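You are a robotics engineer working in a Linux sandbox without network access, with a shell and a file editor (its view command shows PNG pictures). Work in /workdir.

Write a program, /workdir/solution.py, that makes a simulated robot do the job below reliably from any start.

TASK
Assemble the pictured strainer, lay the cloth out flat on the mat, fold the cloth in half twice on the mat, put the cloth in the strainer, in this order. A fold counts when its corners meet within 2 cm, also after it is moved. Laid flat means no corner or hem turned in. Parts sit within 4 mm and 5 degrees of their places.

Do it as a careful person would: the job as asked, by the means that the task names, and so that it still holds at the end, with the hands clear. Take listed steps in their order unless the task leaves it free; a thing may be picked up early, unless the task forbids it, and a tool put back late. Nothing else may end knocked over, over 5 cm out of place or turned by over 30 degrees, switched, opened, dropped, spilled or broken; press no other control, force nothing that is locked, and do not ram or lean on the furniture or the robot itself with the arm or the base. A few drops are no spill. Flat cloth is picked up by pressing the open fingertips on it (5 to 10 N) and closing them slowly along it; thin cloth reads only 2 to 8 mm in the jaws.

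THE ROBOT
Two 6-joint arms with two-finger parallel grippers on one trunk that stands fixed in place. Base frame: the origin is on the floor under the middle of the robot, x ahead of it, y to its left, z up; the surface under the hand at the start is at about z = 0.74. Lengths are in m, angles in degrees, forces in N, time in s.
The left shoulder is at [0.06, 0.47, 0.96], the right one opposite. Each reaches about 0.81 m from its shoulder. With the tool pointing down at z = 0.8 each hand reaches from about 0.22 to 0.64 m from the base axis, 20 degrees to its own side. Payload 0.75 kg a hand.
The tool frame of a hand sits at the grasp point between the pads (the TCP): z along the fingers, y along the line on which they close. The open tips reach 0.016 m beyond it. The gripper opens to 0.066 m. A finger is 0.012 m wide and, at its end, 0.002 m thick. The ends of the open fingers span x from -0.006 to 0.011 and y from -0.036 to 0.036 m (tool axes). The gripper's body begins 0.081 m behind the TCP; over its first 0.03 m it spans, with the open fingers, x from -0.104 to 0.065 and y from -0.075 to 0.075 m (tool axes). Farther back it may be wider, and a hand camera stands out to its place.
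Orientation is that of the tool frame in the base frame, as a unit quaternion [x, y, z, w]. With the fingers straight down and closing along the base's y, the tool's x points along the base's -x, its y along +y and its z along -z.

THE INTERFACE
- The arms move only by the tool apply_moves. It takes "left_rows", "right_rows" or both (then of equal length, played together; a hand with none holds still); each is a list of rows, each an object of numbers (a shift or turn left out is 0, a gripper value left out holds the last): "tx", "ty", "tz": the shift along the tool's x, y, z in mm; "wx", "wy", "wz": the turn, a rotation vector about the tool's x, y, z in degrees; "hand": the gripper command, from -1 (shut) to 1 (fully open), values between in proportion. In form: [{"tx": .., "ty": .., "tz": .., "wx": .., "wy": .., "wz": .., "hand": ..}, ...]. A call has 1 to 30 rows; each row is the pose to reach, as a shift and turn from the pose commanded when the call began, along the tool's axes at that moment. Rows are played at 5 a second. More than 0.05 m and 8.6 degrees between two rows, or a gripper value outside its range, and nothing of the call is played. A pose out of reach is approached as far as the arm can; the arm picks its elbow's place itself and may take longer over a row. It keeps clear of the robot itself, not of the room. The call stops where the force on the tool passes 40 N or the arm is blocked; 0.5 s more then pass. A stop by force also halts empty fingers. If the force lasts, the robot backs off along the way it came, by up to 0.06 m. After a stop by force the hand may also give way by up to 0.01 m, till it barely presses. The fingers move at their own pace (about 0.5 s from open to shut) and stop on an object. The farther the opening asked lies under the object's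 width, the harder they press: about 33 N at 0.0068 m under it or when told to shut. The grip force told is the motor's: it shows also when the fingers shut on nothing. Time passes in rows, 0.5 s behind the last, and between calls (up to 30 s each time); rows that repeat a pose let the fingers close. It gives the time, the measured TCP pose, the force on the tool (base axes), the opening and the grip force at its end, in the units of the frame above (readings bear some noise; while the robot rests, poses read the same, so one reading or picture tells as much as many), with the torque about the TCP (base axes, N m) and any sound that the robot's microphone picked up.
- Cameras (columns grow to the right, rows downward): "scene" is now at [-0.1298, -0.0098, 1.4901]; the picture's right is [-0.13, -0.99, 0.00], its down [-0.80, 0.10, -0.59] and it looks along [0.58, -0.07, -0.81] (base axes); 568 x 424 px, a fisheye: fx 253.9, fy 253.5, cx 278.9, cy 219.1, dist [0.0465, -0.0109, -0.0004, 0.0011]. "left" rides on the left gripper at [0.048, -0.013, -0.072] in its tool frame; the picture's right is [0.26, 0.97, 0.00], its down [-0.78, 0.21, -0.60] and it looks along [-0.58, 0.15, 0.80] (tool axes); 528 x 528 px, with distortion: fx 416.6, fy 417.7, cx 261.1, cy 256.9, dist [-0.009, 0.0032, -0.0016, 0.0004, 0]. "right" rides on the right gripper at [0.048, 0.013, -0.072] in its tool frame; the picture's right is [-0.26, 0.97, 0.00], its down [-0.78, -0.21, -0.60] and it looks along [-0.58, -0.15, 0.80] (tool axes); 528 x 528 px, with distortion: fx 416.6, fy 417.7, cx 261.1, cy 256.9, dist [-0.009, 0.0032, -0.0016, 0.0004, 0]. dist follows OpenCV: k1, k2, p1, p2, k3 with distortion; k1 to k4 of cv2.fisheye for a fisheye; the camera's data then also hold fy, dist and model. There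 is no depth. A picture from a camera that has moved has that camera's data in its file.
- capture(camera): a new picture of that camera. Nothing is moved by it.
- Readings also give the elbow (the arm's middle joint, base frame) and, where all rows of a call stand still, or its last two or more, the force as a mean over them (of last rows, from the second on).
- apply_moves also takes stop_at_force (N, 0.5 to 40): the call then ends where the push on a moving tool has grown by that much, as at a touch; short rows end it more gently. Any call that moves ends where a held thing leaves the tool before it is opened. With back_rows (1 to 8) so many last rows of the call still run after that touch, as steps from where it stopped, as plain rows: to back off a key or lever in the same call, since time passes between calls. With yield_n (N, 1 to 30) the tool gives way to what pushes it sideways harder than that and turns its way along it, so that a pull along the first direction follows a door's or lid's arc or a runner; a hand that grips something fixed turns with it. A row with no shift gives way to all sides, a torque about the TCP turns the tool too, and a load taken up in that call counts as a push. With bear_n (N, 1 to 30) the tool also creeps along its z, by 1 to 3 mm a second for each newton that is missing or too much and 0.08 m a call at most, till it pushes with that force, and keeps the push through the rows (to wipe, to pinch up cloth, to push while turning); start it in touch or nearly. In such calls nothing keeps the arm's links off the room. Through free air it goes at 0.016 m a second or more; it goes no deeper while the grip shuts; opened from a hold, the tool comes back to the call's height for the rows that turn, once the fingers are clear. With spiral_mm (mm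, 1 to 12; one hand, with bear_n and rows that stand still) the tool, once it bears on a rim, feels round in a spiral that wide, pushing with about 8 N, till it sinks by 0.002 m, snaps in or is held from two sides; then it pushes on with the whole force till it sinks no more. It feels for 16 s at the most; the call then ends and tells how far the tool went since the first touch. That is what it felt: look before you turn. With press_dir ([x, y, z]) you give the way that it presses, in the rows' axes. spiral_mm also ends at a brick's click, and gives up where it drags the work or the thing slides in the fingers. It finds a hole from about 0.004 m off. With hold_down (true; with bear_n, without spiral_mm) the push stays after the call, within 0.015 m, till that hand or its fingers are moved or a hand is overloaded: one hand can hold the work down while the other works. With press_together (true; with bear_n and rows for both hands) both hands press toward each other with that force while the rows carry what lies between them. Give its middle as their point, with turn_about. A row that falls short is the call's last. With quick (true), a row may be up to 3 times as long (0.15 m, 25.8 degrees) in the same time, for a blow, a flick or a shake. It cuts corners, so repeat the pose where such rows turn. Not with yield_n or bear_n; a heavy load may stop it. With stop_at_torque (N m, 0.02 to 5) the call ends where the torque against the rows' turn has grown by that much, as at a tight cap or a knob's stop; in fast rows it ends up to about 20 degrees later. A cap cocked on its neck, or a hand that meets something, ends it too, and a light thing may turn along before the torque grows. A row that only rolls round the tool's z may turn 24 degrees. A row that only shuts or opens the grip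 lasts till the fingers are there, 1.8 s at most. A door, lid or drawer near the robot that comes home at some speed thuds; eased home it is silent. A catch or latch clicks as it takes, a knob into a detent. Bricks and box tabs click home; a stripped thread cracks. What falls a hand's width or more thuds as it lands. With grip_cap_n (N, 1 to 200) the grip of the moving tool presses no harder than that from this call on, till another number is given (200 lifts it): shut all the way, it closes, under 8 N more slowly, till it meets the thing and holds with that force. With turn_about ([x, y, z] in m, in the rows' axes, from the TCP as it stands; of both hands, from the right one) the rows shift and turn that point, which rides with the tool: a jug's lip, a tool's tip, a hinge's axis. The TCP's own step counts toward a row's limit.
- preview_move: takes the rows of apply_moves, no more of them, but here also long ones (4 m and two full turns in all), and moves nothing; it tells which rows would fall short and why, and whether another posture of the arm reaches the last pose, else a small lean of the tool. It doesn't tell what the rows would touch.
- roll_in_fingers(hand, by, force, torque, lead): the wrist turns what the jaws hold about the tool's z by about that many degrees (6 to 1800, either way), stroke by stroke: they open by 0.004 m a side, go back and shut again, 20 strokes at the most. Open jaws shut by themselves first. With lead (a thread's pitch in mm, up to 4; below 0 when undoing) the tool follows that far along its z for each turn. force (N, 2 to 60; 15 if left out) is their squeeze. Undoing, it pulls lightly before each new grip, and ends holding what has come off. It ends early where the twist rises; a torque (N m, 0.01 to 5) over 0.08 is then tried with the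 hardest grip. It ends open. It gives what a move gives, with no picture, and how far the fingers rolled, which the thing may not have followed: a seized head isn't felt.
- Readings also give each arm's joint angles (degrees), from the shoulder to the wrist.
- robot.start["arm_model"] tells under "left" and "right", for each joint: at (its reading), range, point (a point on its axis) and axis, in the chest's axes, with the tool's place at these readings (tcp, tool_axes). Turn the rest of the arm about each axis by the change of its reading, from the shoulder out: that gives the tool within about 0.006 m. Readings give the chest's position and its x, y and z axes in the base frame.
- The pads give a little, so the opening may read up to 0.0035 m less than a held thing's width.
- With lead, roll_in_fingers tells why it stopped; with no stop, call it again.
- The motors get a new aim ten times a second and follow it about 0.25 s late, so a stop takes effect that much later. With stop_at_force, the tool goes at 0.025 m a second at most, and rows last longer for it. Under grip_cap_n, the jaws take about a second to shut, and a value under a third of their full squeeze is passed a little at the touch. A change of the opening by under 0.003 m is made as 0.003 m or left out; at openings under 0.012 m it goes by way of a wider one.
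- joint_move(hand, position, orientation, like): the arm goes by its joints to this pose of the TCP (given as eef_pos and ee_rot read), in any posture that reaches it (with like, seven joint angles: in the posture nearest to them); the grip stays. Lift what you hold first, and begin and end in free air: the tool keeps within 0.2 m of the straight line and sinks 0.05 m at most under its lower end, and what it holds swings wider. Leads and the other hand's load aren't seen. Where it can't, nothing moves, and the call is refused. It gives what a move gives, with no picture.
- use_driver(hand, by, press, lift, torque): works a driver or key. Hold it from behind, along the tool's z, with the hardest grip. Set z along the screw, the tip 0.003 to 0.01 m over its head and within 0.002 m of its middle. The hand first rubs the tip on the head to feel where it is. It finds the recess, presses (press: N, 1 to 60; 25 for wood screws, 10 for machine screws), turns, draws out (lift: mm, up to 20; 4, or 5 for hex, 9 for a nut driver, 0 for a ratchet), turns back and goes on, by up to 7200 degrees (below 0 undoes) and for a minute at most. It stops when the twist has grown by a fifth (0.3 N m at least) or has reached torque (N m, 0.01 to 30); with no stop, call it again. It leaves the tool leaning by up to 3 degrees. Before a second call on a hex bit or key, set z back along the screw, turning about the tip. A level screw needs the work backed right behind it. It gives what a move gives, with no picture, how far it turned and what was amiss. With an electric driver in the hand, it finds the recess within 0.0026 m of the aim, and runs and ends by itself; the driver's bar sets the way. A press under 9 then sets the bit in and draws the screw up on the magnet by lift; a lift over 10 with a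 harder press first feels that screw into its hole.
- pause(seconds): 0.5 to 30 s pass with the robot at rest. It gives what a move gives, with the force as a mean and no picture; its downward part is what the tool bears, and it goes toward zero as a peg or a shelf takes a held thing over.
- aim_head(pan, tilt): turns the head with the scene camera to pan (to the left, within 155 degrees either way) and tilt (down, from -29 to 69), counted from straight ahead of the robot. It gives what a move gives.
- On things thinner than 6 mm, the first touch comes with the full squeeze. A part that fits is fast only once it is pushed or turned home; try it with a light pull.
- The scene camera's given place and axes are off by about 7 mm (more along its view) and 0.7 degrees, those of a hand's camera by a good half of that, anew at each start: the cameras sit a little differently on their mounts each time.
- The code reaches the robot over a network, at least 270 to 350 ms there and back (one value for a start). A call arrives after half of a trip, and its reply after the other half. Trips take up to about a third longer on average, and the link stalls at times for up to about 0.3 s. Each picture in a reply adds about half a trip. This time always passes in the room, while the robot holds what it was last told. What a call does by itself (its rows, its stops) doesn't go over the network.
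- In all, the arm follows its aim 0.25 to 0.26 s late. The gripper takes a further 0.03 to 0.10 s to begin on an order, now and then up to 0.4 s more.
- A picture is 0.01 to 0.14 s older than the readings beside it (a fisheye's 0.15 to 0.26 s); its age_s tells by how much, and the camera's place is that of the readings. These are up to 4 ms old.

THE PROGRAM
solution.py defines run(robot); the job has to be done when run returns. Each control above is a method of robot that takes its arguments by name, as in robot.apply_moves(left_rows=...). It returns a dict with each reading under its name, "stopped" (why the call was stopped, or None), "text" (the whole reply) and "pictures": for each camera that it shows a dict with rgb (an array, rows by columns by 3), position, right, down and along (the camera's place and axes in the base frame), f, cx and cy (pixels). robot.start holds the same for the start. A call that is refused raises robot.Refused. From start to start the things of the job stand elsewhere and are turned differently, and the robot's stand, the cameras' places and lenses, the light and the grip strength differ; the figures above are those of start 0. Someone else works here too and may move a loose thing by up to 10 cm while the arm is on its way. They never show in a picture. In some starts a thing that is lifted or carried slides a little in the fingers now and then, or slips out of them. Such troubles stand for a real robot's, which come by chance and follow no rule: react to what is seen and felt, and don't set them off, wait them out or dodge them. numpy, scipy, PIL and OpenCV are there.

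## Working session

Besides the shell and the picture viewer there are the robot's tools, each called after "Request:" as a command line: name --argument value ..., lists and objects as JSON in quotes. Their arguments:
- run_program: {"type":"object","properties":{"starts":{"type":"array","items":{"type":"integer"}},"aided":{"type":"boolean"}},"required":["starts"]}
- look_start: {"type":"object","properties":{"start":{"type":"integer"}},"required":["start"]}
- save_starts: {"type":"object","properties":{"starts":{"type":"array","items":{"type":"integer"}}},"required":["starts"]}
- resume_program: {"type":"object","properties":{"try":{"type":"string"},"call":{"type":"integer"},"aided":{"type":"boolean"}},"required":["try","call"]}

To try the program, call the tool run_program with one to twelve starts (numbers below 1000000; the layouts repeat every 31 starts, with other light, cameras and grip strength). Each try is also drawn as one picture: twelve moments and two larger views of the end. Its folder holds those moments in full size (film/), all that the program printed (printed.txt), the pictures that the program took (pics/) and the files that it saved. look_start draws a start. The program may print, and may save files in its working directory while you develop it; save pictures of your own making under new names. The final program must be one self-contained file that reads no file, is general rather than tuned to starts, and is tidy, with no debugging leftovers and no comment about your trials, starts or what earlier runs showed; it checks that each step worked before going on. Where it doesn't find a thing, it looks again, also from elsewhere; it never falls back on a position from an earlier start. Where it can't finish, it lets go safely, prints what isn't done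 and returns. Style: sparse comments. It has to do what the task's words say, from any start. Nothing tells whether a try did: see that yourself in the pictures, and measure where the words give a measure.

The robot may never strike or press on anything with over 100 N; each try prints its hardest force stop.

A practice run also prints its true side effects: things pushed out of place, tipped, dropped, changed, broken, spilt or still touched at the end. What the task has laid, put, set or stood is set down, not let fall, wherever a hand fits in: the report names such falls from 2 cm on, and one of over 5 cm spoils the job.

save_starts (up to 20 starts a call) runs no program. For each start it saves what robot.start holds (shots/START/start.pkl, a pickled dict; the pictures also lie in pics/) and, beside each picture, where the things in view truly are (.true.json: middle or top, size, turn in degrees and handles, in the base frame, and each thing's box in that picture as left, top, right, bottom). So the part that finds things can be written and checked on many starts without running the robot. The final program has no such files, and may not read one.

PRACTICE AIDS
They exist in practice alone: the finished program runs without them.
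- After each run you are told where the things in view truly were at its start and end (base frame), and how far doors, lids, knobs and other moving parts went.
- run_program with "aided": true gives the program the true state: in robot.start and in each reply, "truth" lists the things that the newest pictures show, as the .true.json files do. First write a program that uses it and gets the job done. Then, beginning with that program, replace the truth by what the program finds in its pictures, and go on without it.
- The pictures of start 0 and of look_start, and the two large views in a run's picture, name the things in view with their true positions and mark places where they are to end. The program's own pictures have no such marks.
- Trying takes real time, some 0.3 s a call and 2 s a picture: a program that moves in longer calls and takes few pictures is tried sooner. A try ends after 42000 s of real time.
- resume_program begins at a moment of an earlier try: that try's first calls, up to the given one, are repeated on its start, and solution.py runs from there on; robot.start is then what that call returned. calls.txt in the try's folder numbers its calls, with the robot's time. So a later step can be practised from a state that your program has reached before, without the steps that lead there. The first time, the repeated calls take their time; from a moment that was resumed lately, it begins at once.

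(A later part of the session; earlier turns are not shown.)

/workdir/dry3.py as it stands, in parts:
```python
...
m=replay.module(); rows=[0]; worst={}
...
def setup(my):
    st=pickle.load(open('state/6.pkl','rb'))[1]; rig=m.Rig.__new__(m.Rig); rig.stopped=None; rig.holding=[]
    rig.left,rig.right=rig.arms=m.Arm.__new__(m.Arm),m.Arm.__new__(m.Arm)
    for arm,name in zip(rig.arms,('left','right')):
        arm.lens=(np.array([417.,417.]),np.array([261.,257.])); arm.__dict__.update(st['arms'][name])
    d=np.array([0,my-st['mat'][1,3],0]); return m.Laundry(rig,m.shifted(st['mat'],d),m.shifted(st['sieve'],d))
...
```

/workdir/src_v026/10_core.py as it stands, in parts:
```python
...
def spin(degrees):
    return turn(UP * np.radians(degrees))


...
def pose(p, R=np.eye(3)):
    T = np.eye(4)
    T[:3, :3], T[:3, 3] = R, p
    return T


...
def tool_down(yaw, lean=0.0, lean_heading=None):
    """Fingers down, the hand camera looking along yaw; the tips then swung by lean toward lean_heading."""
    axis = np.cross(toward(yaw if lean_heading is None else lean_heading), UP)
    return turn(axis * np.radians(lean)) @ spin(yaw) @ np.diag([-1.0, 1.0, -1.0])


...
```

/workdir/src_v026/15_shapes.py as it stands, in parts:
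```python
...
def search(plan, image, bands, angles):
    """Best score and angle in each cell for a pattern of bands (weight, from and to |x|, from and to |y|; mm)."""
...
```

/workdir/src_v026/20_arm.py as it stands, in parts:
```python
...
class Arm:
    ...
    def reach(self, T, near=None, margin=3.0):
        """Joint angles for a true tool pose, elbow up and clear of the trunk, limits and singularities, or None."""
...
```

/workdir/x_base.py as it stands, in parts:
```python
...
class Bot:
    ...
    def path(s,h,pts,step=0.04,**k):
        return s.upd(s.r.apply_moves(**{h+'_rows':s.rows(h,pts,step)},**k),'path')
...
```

```bash
cd /workdir && for r in 019 020 021 023 024 025 026; do echo "== $r $(grep -hE '\] FOLD1' runs/${r}_start*/dbg.txt | python3 -c "
import sys,re,numpy as np
for l in sys.stdin:
    g=eval(re.search(r'gaps (\[.*?\]) most',l)[1]); print(max(int(np.hypot(*a[0][:2])) for a in g) if g else '-',end=' ')")"; done; sed -n '/def fold_once/,/def fold_again/p' src_v023/75_steps.py | head -14; sed -n '/def fold_once/,/def fold_again/p' src_v024/75_steps.py | head -14
cat > /tmp/t.py <<'E'
import sys; sys.path.insert(0,'/workdir')
from dry3 import *
w=setup(0); rig=w.rig; print(np.degrees(rig.right.limits).round().tolist())
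def side(arm,p,lean,head,roll):
    R=m.tool_down(head,lean)@m.spin(roll); return m.pose(np.array(p)-R[:,2]*m.TIP,R)
for arm in rig.arms:
  for x,ys in ((0.222,(-0.1,-0.05,0,0.05,0.1)),(0.474,(-0.1,-0.05,0,0.05))):
    for y in ys:
        out=[]
        for lean,head in ((45,90),(45,100),(45,110),(40,100),(45,70)):
            o=''
            for roll in (-90,0,90,180):
                T=side(arm,[x,-arm.side*y,0.74],lean,-arm.side*head,roll*arm.side); q=arm.reach(T,margin=1)
                o+=('   -' if q is None else '%4d'%np.degrees(q[5]))+('t' if T[0,0]<-.5 else 'f' if T[0,0]>.5 else 'u' if T[2,0]>0 else 'd')
            out.append(o)
        if arm is rig.right: print(arm.name,x,y,'|'.join(out))
E
python3 /tmp/t.py
```

```text
== 019 34 263 27 21 30 6 7 
== 020 - - 263 - 262 
== 021 34 58 4 10 3 
== 023 3 23 2 28 25 5 21 8 4 
== 024 20 6 6 10 3 21 10 28 7 
== 025 7 5 40 29 11 5 9 
== 026 5 4 8 8 5 6 10 10 
    def fold_once(self, sight):
        """Lift the cloth along its middle line, so that both halves hang, and lay it down with the hems toward the robot."""
        quad, y = sight.rectangle()[0], self.middle[1]
        ends = (quad[0] + quad[3]) / 2, (quad[1] + quad[2]) / 2
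        along, self.folded = unit(ends[0] - ends[1]), at([self.middle[0] - 0.07, y + np.clip(-y, -0.025, 0.025)], MAT_TOP)
        pinches = {arm: Pinch(end - along * arm.side * 0.025 + spin(90) @ along * 0.002, heading(along) + 90, VARIANT['opening']) for arm, end in zip(self.rig.arms, ends)}
        end = self.folded + AWAY * (SIDE / 4 - PLEAT) + UP * 0.009
        path = self.over_edge(end, SIDE / 2 - PLEAT) if VARIANT['edge'] else landing(end, AWAY, SIDE / 2 - PLEAT)
        return self.fold(self.hang_job(pinches, path, AWAY, wrap(90 - heading(along))), 'sweep')

    def fold_again(self, sight):
    def fold_once(self, sight):
        quad = sight.rectangle()[0]
        self.folded = self.strip
        return self.halve([(quad[0] + quad[3]) / 2, (quad[1] + quad[2]) / 2], 0.025, 0.04, 0.002, 0.085)

    def fold_again(self, sight):
[[-175.0, 175.0], [-104.0, 70.0], [2.0, 178.0], [-175.0, 175.0], [-105.0, 126.0], [-175.0, 175.0]]
right 0.222 -0.1    -t   -d   -f   -u|   -t   -d   -f   -u| -65t-155d 114f  24u| -63t   -d   -f   -u|   -t   -d   -f   -u
right 0.222 -0.05    -t   -d   -f   -u|   -t   -d   -f   -u| -56t-146d   -f  33u| -53t   -d   -f   -u|   -t   -d   -f   -u
right 0.222 0    -t   -d   -f   -u| -53t   -d   -f   -u| -46t-136d   -f  43u| -39t   -d   -f   -u|   -t   -d   -f   -u
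right 0.222 0.05    -t   -d   -f   -u| -40t   -d   -f   -u| -34t-124d   -f  55u| -22t   -d   -f   -u|   -t   -d   -f   -u
right 0.222 0.1    -t   -d   -f   -u| -23t   -d   -f   -u| -20t-109d   -f  69u|  -3t   -d   -f   -u|   -t   -d   -f   -u
right 0.474 -0.1  -28t-118d 151f  61u| -27t-117d 152f  62u| -27t-117d 152f  62u| -20t-110d 159f  69u| -36t-126d 143f  53u
right 0.474 -0.05  -20t-110d 159f  69u| -19t-109d 160f  70u| -20t-110d 159f  69u| -12t-102d 167f  77u| -25t-115d 154f  64u
right 0.474 0   -9t -99d 170f  80u| -10t-100d 169f  79u| -11t-101d 168f  78u|  -3t -93d   -f  86u|  -9t -98d 170f  80u
right 0.474 0.05    2t -87d   -f  92u|   0t -89d   -f  90u|   -t   -d   -f   -u|   8t -81d-171f  98u|  12t -76d-167f 102u
```

```bash
cd /workdir && wc -l src/*.py exp/*.py && cat src/10_core.py
```

```text
   219 src/10_core.py
   143 src/15_shapes.py
   369 src/20_arm.py
   135 src/30_calibration.py
   132 src/40_parts.py
   345 src/50_assembly.py
   165 src/60_cloth_vision.py
   291 src/70_cloth.py
   335 src/75_steps.py
   208 src/85_dbg.py
    78 exp/common.py
    27 exp/e1.py
    89 exp/e10.py
    10 exp/e2.py
   189 exp/e3.py
    55 exp/e4.py
    62 exp/e5.py
    69 exp/e6.py
    86 exp/e7.py
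    89 exp/e8.py
    89 exp/e9.py
     8 exp/r1.py
     8 exp/r2.py
    32 exp/r3.py
    21 exp/r4.py
    99 exp/two.py
   113 exp/zed.py
  3466 total
"""Assemble the strainer, lay the cloth flat, fold it twice and put it in the strainer."""
import collections
import contextlib
import functools
import itertools

import cv2
import numpy as np
from scipy.ndimage import map_coordinates, maximum_filter1d
from scipy.spatial.transform import Rotation

TABLE = 0.74
MAT_TOP = TABLE + 0.004
UP = np.array([0.0, 0.0, 1.0])


class Failed(Exception):
    """A step that could not be completed."""


# ---------------------------------------------------------------- geometry

def unit(v):
    v = np.asarray(v, float)
    return v / np.maximum(np.linalg.norm(v, axis=-1, keepdims=True), 1e-12)


def norm(v):
    return np.linalg.norm(v, axis=-1)


def turn(rotvec):
    return cv2.Rodrigues(np.asarray(rotvec, float))[0]


def rotvec(R):
    return Rotation.from_matrix(R).as_rotvec()


def spin(degrees):
    return turn(UP * np.radians(degrees))


def heading(v):
    return np.degrees(np.arctan2(v[1], v[0]))


def toward(degrees):
    return spin(degrees)[:, 0]


def wrap(degrees, period=360):
    return (degrees + period / 2) % period - period / 2


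def at(p, z):
    return np.array([p[0], p[1], z], float)


def pose(p, R=np.eye(3)):
    T = np.eye(4)
    T[:3, :3], T[:3, 3] = R, p
    return T


def apply(T, points):
    return np.asarray(points, float) @ T[:3, :3].T + T[:3, 3]


def inverse(T):
    return pose(-T[:3, :3].T @ T[:3, 3], T[:3, :3].T)


def shifted(T, v):
    return pose(T[:3, 3] + v, T[:3, :3])


def backed(T, distance):
    return shifted(T, -T[:3, 2] * distance)


def nudged(T, x):
    """T shifted by x[:3] and turned about its own origin by x[3:], in base axes."""
    return pose(T[:3, 3] + x[:3], turn(x[3:]) @ T[:3, :3])


def difference(A, B):
    """The nudge that takes B to A."""
    return np.r_[A[:3, 3] - B[:3, 3], rotvec(A[:3, :3] @ B[:3, :3].T)]


def orthonormal(M):
    U, _, V = np.linalg.svd(np.asarray(M, float))
    return U @ V


def tool_down(yaw, lean=0.0, lean_heading=None):
    """Fingers down, the hand camera looking along yaw; the tips then swung by lean toward lean_heading."""
    axis = np.cross(toward(yaw if lean_heading is None else lean_heading), UP)
    return turn(axis * np.radians(lean)) @ spin(yaw) @ np.diag([-1.0, 1.0, -1.0])


def least_squares(residuals, x, scale=1.0, steps=5):
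    """Gauss-Newton with Cauchy weights; x is in units of its prior spread about zero."""
    x = np.array(x, float)
    for _ in range(steps):
        r = residuals(x)
        J = np.stack([(residuals(x + 1e-3 * e) - r) / 1e-3 for e in np.eye(len(x))], 1)
        w = 1 / (1 + (r / scale) ** 2)
        x -= np.linalg.solve(J.T @ (J * w[:, None]) + np.eye(len(x)), J.T @ (w * r) + x)
    return x


def disc(radius):
    size = 2 * int(round(radius)) + 1
    return cv2.getStructuringElement(cv2.MORPH_ELLIPSE, (size, size))


def blur(image, sigma):
    return cv2.GaussianBlur(np.asarray(image, np.float32), (0, 0), sigma)


def largest(mask):
    count, labels, stats, _ = cv2.connectedComponentsWithStats(mask.astype(np.uint8))
    if count < 2:
        return np.zeros(mask.shape, bool)
    return labels == 1 + np.argmax(stats[1:, cv2.CC_STAT_AREA])


# ---------------------------------------------------------------- pictures

class View:
    """One picture with its lens, its pose T and colour features."""

    def __init__(self, picture, balance, hidden=None):
        self.raw = np.asarray(picture['rgb'])[..., :3]
        axes = np.array([picture['right'], picture['down'], picture['along']]).T
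        self.given = self.T = pose(picture['position'], orthonormal(axes))
        self.f = np.array([picture['f'], picture.get('fy', picture['f'])])
        self.c = np.array([picture['cx'], picture['cy']])
        self.dist = np.array(picture['dist'], float)
        self.fisheye = picture['model'] == 'fisheye'
        self.hidden = np.zeros(self.raw.shape[:2], bool) if hidden is None else hidden
        self.develop(balance)

    def develop(self, balance):
        self.rgb = self.raw.astype(np.float32) * np.float32(balance)
        logs = np.log(blur(self.rgb, 0.5 if self.fisheye else 0.8) + 4)
        self.red = logs[..., 0] - logs[..., 1]
        self.blue = logs[..., 2] - logs[..., 1]
        self.light = logs[..., 1]
        self.dark = self.raw.max(2) < 55

    @property
    def eye(self):
        return self.T[:3, 3]

    def project(self, points):
        X = (np.asarray(points, float) - self.eye) @ self.T[:3, :3]
        d = self.dist
        if self.fisheye:
            r = np.hypot(X[..., 0], X[..., 1]) + 1e-12
            t = np.arctan2(r, X[..., 2])
            gain = t * np.polyval([d[3], d[2], d[1], d[0], 1], t * t) / r
            return X[..., :2] * gain[..., None] * self.f + self.c
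        z = np.maximum(X[..., 2], 1e-3)
        x, y = X[..., 0] / z, X[..., 1] / z
        r2 = np.minimum(x * x + y * y, 2)
        k = np.polyval([d[4], d[1], d[0], 1], r2)
        u = x * k + 2 * d[2] * x * y + d[3] * (r2 + 2 * x * x)
        v = y * k + 2 * d[3] * x * y + d[2] * (r2 + 2 * y * y)
        return np.stack([u, v], -1) * self.f + self.c

    def own_rays(self, pixels):
        K = np.array([[self.f[0], 0, self.c[0]], [0, self.f[1], self.c[1]], [0, 0, 1]])
        undistort = cv2.fisheye.undistortPoints if self.fisheye else cv2.undistortPoints
        flat = undistort(np.asarray(pixels, float).reshape(-1, 1, 2), K, self.dist).reshape(-1, 2)
        return np.c_[flat, np.ones(len(flat))]

    def land(self, own_rays, z):
        rays = own_rays @ self.T[:3, :3].T
        return self.eye + rays * ((z - self.eye[2]) / rays[:, 2])[:, None]

    @staticmethod
    def sample(image, pixels, outside=0.0):
        return map_coordinates(np.asarray(image, np.float32), [pixels[..., 1], pixels[..., 0]], order=1, cval=outside)


class Plan:
    """A level grid onto which pictures are mapped; rows run along x, columns along y."""

    def __init__(self, centre, half_x, half_y, step):
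        self.step = step
        self.origin = np.array([centre[0] - half_x, centre[1] - half_y])
        self.z = centre[2]
        self.shape = (int(round(2 * half_x / step)) + 1, int(round(2 * half_y / step)) + 1)
        self.points = self.place(np.stack(np.indices(self.shape), -1))

    def place(self, cells):
        xy = self.origin + np.asarray(cells) * self.step
        return np.concatenate([xy, np.full(xy.shape[:-1] + (1,), self.z)], -1)

    def cell(self, points):
        return (np.asarray(points)[..., :2] - self.origin) / self.step

    def map(self, view, *images):
        """The images on the grid, and last where the view sees it."""
        uv = view.project(self.points).astype(np.float32)
        maps = [cv2.remap(np.asarray(i, np.float32), uv, None, cv2.INTER_LINEAR) for i in images + (~view.hidden,)]
        return maps[:-1] + [maps[-1] > 0.99]

    def read(self, image, points):
        return View.sample(image, self.cell(points)[..., ::-1])

    def box(self, mask):
        """Middle, side lengths and heading of the smallest rectangle round the mask."""
        centre, size, angle = cv2.minAreaRect(np.argwhere(mask).astype(np.float32))
        return self.place(centre), np.array(size) * self.step, angle
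```

```bash
cd /workdir && cat src/20_arm.py
```

```text
# ---------------------------------------------------------------- arms

JOINTS = [0, 1, 3, 4, 5, 6]
FULL_OPEN = 0.066
TIP = 0.016
# The soft joints: spring rates, sag per N m of gravity torque and half the friction band.
STIFFNESS = np.array([43.0, 265.0, 227.0, 10.4, 37.0, 10.4])
SAG = np.radians([0.0, 0.19, 0.22, 1.6, 0.6, 0.0])
BAND = np.radians([0.22, 0.58, 0.35, 0.08, 0.05, 0.2])
# Spread of the unknown errors: the arm's base pose, the joints' zeros and the camera's mount.
ERROR_SPREAD = np.r_[[0.005] * 3, [0.01] * 3, [0.015] * 3, [0.05] * 3, [0.003] * 3, [0.005] * 3]
SAFE_HEIGHT = 0.87
FOREARM_RADIUS = 0.03
HAND = Shape([[(-8, -22, -30), (8, 22, 0)], [(-18, -46, -81), (18, 46, -30)], [(-35, -76, -102), (35, 76, -76)],
              [(-122, -25, -150), (0, 25, -100)], [(30, -27, -100), (65, 27, -66)], [(-35, -35, -230), (35, 35, -100)]],
             None, spacing=15)
HAND_CORNERS = np.array([corner for box in HAND.boxes for corner in itertools.product(*box.T)])


def tips(T):
    return apply(T, [0, 0, TIP])


def hand_gap(A, B):
    return min(HAND.distance(A, apply(B, HAND.points)), HAND.distance(B, apply(A, HAND.points)))


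def arm_gap(joints):
    """The least distance between the two arms' hands and forearms at these joint angles."""
    hands = [arm.tool(q) for arm, q in joints.items()]
    forearms = [np.linspace(*arm.chain(q)[1][[2, 4]], 20) for arm, q in joints.items()]
    return min(hand_gap(*hands), *(HAND.distance(T, line) - FOREARM_RADIUS for T, line in zip(hands, forearms[::-1])))


class Arm:
    """Kinematics, calibration and command state of one arm. Joint angles are as the motors read them."""

    def __init__(self, name, start):
        model = start['arm_model'][name]
        chest = np.array(start['chest position'])
        self.name = name
        self.side = 1 if name == 'left' else -1
        self.home = np.radians(model['at'])[JOINTS]
        self.limits = np.radians(model['range'])[JOINTS]
        self.points = np.array(model['point'])[JOINTS] + chest
        self.axes = unit(np.array(model['axis'])[JOINTS])
        self.tcp = pose(np.array(model['tcp']) + chest, orthonormal(np.array(model['tool_axes']).T))
        self.shoulder = self.points[1]
        camera = View(start['pictures'][name], 1)
        self.given_mount, self.lens = inverse(self.tcp) @ camera.given, (camera.f, camera.c)
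        self.set_errors(np.zeros(18))
        self.q = self.goal = self.aim = self.home.copy()
        self.lost = True
        self.way = np.zeros(6)
        self.bias = np.zeros(6)
        self.width = start[name + '_width']
        self.balance = np.ones(3)
        self.fingers = None

    def set_errors(self, errors):
        self.base = nudged(pose(self.shoulder), errors[:6]) @ pose(-self.shoulder)
        self.zeros = errors[6:12]
        self.mount = nudged(self.given_mount, errors[12:])

    def chain(self, q):
        R, t = np.eye(3), np.zeros(3)
        points, axes = np.empty((6, 3)), np.empty((6, 3))
        for i in range(6):
            points[i], axes[i] = R @ self.points[i] + t, R @ self.axes[i]
            Q = turn(axes[i] * (q[i] - self.home[i]))
            R, t = Q @ R, Q @ (t - points[i]) + points[i]
        return pose(t, R) @ self.tcp, points, axes

    def jacobian(self, q):
        T, points, axes = self.chain(q)
        return T, np.r_[np.cross(axes, T[:3, 3] - points).T, axes.T]

    def solve(self, target, q):
        """Joint angles that put the nominal chain at the target, or None."""
        for _ in range(30):
            T, J = self.jacobian(q)
            error = difference(target, T)
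            if np.abs(error).max() < 2e-5:
                return q
            step = np.linalg.solve(J.T @ J + 1e-6 * np.eye(6), J.T @ error)
            q = q + step * min(1, 0.6 / np.abs(step).max())
        return None

    def tool(self, q=None):
        """Where the tool truly is."""
        return self.base @ self.chain((self.q if q is None else q) + self.zeros)[0]

    def reach(self, T, near=None, margin=3.0):
        """Joint angles for a true tool pose, elbow up and clear of the trunk, limits and singularities, or None."""
        target = inverse(self.base) @ T
        wrist = apply(target, [0, 0, -norm(self.points[4] - self.tcp[:3, 3])])
        if (np.abs(wrist) < [0.18, 0.25, 1.09]).all() or (np.abs(apply(target, HAND_CORNERS)) < [0.162, 0.19, 0.97]).all(1).any():
            return None
        wrist = wrist - self.shoulder
        if norm(wrist) > norm(self.points[2] - self.shoulder) + norm(self.points[4] - self.points[2]):
            return None
        if near is None:
            q = np.radians([heading(wrist) * self.axes[0, 2], 20, 95, 0, 50, 0])
            seed, _, axes = self.chain(q)
            q[5] = difference(target, seed)[3:] @ axes[5]
        else:
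            q = near + self.zeros
        q = self.solve(target, q)
        if q is None:
            return None
        q = wrap(q, 2 * np.pi) - self.zeros
        low = np.maximum(self.limits[:, 0], np.radians([-180, -180, 22, -110, 8, -180]))
        high = np.minimum(self.limits[:, 1], np.radians([180, 180, 165, 110, 180, 180]))
        return q if np.all((q > low + np.radians(margin)) & (q < high - np.radians(margin))) else None

    def command(self, q, force):
        """The joint command that brings the arm to q against gravity and friction, and pushes with force."""
        T, points, axes = self.chain(q)
        masses = [((points[1] + points[2]) / 2, 0.8, 1), ((points[2] + points[4]) / 2, 0.7, 2),
                  (points[4] + 0.09 * T[:3, 2], 0.6, 5)]
        gravity = sum((np.cross(p - points, -9.8 * m * UP) * axes).sum(1) * (np.arange(6) <= last)
                      for p, m, last in masses)
        torque = np.cross(axes, T[:3, 3] - points) @ force
        return q - SAG * gravity + BAND * self.way + self.bias + torque / STIFFNESS

    def read(self, reply):
        q = np.radians(reply[self.name + '_joint angles'])[JOINTS]
        T, J = self.jacobian(q)
        error = np.array(reply[self.name + '_eef_pos']) - T[:3, 3]
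        self.q = q + J[:3].T @ np.linalg.solve(J[:3] @ J[:3].T + 0.01 * np.eye(3), error)
        self.width = reply[self.name + '_width']
        self.grip_force = reply[self.name + '_grasp_force']

    def bearing(self, p):
        return heading(np.asarray(p)[:2] - self.shoulder[:2])

    def drawn_in(self, T, distance):
        return shifted(T, -toward(self.bearing(T[:3, 3])) * distance)

    def leaned_out(self, R, p, degrees):
        return turn(np.cross(toward(self.bearing(p)), UP) * np.radians(degrees)) @ R

    def viewpoint(self, target, R, distance, pixel_row=-0.2):
        """The tool pose from which the hand camera sees the target, a little off the fingers' side of the picture."""
        ray = R @ self.mount[:3, :3] @ unit([0, pixel_row, 1])
        return pose(target - ray * distance - R @ self.mount[:3, 3], R)


class Rig:
    """The robot: both arms, in true poses, and the cameras."""

    def __init__(self, robot):
        self.robot = robot
        self.left, self.right = self.arms = Arm('left', robot.start), Arm('right', robot.start)
        self.scene_error = np.zeros(6)
        self.scene_balance = np.ones(3)
        self.stopped = None
        self.holding = []

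    def other(self, arm):
        return self.right if arm is self.left else self.left

    def take(self, reply):
        for arm in self.arms:
            arm.read(reply)
        self.stopped = reply['stopped'] or next((line for line in reply['text'].splitlines() if 'out of reach' in line), None)

    def look(self, arm=None):
        """A picture of the arm's hand camera, or of the scene camera."""
        name = arm.name if arm else 'scene'
        picture = self.robot.capture(camera=name)['pictures'][name]
        if arm is None:
            view = View(picture, self.scene_balance)
            view.T = nudged(view.given, self.scene_error)
        else:
            view = View(picture, arm.balance, arm.fingers)
            q = arm.solve(view.given @ inverse(arm.given_mount), arm.q)
            view.q = arm.q = arm.q if q is None else q
            view.T = arm.tool() @ arm.mount
        view.arm = arm
        dbg_view(view)  # DBG
        return view

    def rise(self, arm, height, width=None):
        """Straight up, drawing in toward the shoulder if the arm would not reach."""
        T = arm.tool(arm.goal)
        for inward in np.arange(0, 0.2, 0.01):
            goal = arm.drawn_in(shifted(T, UP * height), inward)
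            if arm.reach(goal, arm.goal) is not None:
                return self.move(arm, goal, step=0.025, width=width)

    def look_at(self, arm, target, yaw, lean, distance, pixel_row=-0.1):
        """A picture of the target from the reachable pose nearest to the wanted one."""
        for extra in (0, 4, 8, 12, 16, 20, 24, 28, 32, 36, 40, 45, 50, -8, -16, -24):
            R = arm.leaned_out(tool_down(yaw, lean), target, extra)
            T = arm.viewpoint(target, R, distance + 0.002 * max(extra, 0), pixel_row)
            if T[2, 3] > SAFE_HEIGHT and arm.reach(T, margin=4) is not None and self.way({arm: T}):
                self.go({arm: T})
                return [self.look(arm)]
        return []

    def rest(self, seconds):
        self.take(self.robot.pause(seconds=seconds))

    def sync(self, arm, q):
        """Go to q by a joint move, after which the commanded pose is known."""
        arm.way, arm.bias = np.sign(q - arm.q), np.zeros(6)
        aim = arm.command(q, np.zeros(3))
        T = arm.chain(aim)[0]
        with contextlib.suppress(self.robot.Refused):
            self.take(self.robot.joint_move(hand=arm.name, position=T[:3, 3].tolist(),
                                            orientation=Rotation.from_matrix(T[:3, :3]).as_quat().tolist(),
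                                            like=np.insert(np.degrees(aim), 2, 0.0).tolist()))
            arm.goal, arm.aim, arm.lost = q, aim, False

    def play(self, paths, widths=None, forces=None, **options):
        """Follow joint paths of equal length. Widths and forces may be given per arm, as one value or one per row."""
        count = len(next(iter(paths.values())))
        aims, grips = {}, {}
        for arm, path in paths.items():
            push = np.broadcast_to((forces or {}).get(arm, np.zeros(3)), (count, 3))
            aims[arm] = [arm.aim]
            for before, q, force in zip([arm.goal] + list(path), path, push):
                arm.way = np.where(np.abs(q - before) > np.radians(0.03), np.sign(q - before), arm.way)
                aims[arm].append(arm.command(q, force))
            if (widths or {}).get(arm) is not None:
                grips[arm] = np.broadcast_to(widths[arm], count)
            arm.goal = path[-1]
        rows = []
        for i in range(count):
            steps = [difference(arm.chain(a[i + 1])[0], arm.chain(a[i])[0]) for arm, a in aims.items()]
            parts = int(max(max(norm(s[:3]) / 0.048, np.degrees(norm(s[3:])) / 8.3) for s in steps)) + 1
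            rows += [(i, {arm: a[i] + (a[i + 1] - a[i]) * k / parts for arm, a in aims.items()})
                     for k in range(1, parts + 1)]
        for first in range(0, len(rows), 30):
            batch = rows[first:first + 30]
            call = {arm.name + '_rows': [self.row(arm, row[arm], grips[arm][i] if arm in grips else None)
                                         for i, row in batch] for arm in paths}
            self.take(self.robot.apply_moves(**call, **options))
            for arm in paths:
                arm.aim = batch[-1][1][arm]
            dbg_play(self, paths, forces, first + 30 >= len(rows))  # DBG
            if self.stopped:
                for arm in paths:
                    arm.goal, arm.lost, arm.bias = arm.q, True, np.zeros(6)
                    arm.aim = arm.command(arm.q, np.zeros(3))
                return False
        return True

    @staticmethod
    def row(arm, aim, width):
        step = inverse(arm.chain(arm.aim)[0]) @ arm.chain(aim)[0]
        values = np.r_[step[:3, 3] * 1000, np.degrees(rotvec(step[:3, :3]))]
        row = dict(zip(('tx', 'ty', 'tz', 'wx', 'wy', 'wz'), values.tolist()))
        if width is not None:
            row['hand'] = float(np.clip(2 * width / FULL_OPEN - 1, -1, 1))
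        return row

    @staticmethod
    def lines(routes, step, begin=None):
        """Joint paths along straight lines through each arm's poses, all arms passing them together."""
        paths = {arm: [begin[arm] if begin else arm.goal] for arm in routes}
        for leg in zip(*routes.values()):
            starts = [arm.tool(paths[arm][-1]) for arm in routes]
            moves = [difference(T, S) for T, S in zip(leg, starts)]
            count = int(max(max(norm(m[:3]) / step, np.degrees(norm(m[3:])) / 7) for m in moves)) + 1
            for arm, S, m in zip(routes, starts, moves):
                for k in range(1, count + 1):
                    T = nudged(S, m * k / count)
                    detours = (D for d in np.arange(0, 0.08, 0.003) for D in (arm.drawn_in(T, d), shifted(T, [d / 2, 0, 0])))
                    q = next((q for q in (arm.reach(D, paths[arm][-1], margin=0) for D in detours) if q is not None), None)
                    if q is None or np.abs(q - paths[arm][-1]).max() > 1:
                        raise Failed(f'the {arm.name} arm does not reach its way')
                    paths[arm].append(q)
        return {arm: path[1:] for arm, path in paths.items()}

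    def follow(self, routes, step=0.035, **options):
        for arm, route in routes.items():
            arm.bias = arm.bias * np.exp(-norm(route[-1][:3, 3] - arm.tool(arm.goal)[:3, 3]) / 0.1)
        return self.play(self.lines(routes, step), **options)

    def move(self, arm, *poses, step=0.035, width=None, force=np.zeros(3), **options):
        return self.follow({arm: poses}, step, widths={arm: width}, forces={arm: force}, **options)

    def travel(self, goals, widths=None):
        """Free moves by the joints, for hands that are above the things on the table."""
        paths = {}
        for arm, T in goals.items():
            q = arm.reach(T, margin=0)
            if q is None:
                raise Failed(f'the {arm.name} arm does not reach its goal')
            if arm.lost:
                self.sync(arm, arm.q)
            paths[arm], arm.bias = q, np.zeros(6)
        count = 1
        for arm, q in paths.items():
            marks = [arm.tool(arm.goal + (q - arm.goal) * t) for t in np.linspace(0, 1, 9)]
            moves = np.array([difference(b, a) for a, b in zip(marks, marks[1:])])
            count = max(count, int(8 * max(norm(moves[:, :3]).max() / 0.044, np.degrees(norm(moves[:, 3:]).max()) / 7.8)) + 1)
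        return self.play({arm: np.linspace(arm.goal, q, count + 1)[1:] for arm, q in paths.items()},
                         widths if isinstance(widths, dict) else dict.fromkeys(paths, widths))

    def way(self, goals):
        """Stages of free moves to the goals in which the arms keep apart, or None."""
        def apart(stages):
            joints = [{arm: arm.goal for arm in self.arms}]
            for stage in stages:
                joints.append(joints[-1] | {arm: arm.reach(T, margin=0) for arm, T in stage.items()})
            return all(q is not None for qs in joints for q in qs.values()) and all(
                arm_gap({arm: a[arm] + (b[arm] - a[arm]) * t for arm in a}) > least
                for a, b in zip(joints, joints[1:]) for t in np.linspace(0.1, 1, 12))

        least = min(0.008, arm_gap({arm: arm.goal for arm in self.arms}))
        free = [arm for arm in self.arms if arm not in self.holding]
        back = {arm: shifted(arm.tool(arm.goal), [0, 0.09 * arm.side, 0.01]) for arm in free}
        short = {arm: shifted(T, [0, 0.09 * arm.side, 0.01]) for arm, T in goals.items()}
        parked = {arm: self.parked(arm) for arm in free}
        ways = [[goals], [short, goals], [back, goals], [back, short, goals], [parked, goals], [back, parked, goals],
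                [parked, short, goals]]
        return next(filter(apart, ways), None)

    def go(self, goals, widths=FULL_OPEN):
        """Free moves at a safe height; a free arm makes room."""
        for _ in range(3):
            for arm in self.arms:
                if arm not in self.holding and tips(arm.tool())[2] < SAFE_HEIGHT - 0.025:
                    self.rise(arm, SAFE_HEIGHT - tips(arm.tool(arm.goal))[2])
            way = self.way(goals)
            dbg('NO WAY') if not way else None  # DBG
            if way and all(self.travel(stage, widths) for stage in way):
                return
            for arm in set(self.arms) - set(self.holding):
                with contextlib.suppress(Failed):
                    self.move(arm, shifted(arm.tool(arm.goal), [0, 0.05 * arm.side, 0]))
        raise Failed('the hands are in each other\'s way')

    def settle(self, arms, tolerance=0.001, turn_tolerance=0.5, tries=4):
        """Correct what sag and friction have left between the arms and their goals."""
        for _ in range(tries):
            off = [arm for arm in arms if not self.arrived(arm, tolerance, turn_tolerance)]
            if not off:
                return True
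            for arm in off:
                error = arm.goal - arm.q
                error[np.abs(error) < np.radians([0.05, 0.05, 0.05, 0.12, 0.08, 0.25])] = 0
                arm.way = np.where(error * arm.way > 0, arm.way, np.where(error == 0, arm.way, np.sign(error) * 0.9))
                arm.bias = arm.bias + 0.7 * np.clip(error, -0.04, 0.04)
            self.play({arm: [arm.goal] for arm in off})
        return all(self.arrived(arm, tolerance, turn_tolerance) for arm in arms)

    @staticmethod
    def arrived(arm, tolerance, turn_tolerance):
        error = difference(arm.tool(arm.goal), arm.tool())
        return norm(error[:3]) < tolerance and np.degrees(norm(error[3:])) < turn_tolerance

    def grip(self, arms, width, force=np.zeros(3), **options):
        return self.play({arm: [arm.goal] for arm in arms}, {arm: width for arm in arms},
                         {arm: force for arm in arms}, **options)

    @staticmethod
    def parked(arm):
        return pose([0.34, 0.56 * arm.side, 0.98], tool_down(0))

    def park(self, *arms):
        away = [arm for arm in arms or self.arms if norm(difference(arm.tool(), self.parked(arm))) > 0.05 or arm.width < 0.06]
        if away:
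            self.go({arm: self.parked(arm) for arm in away})
```

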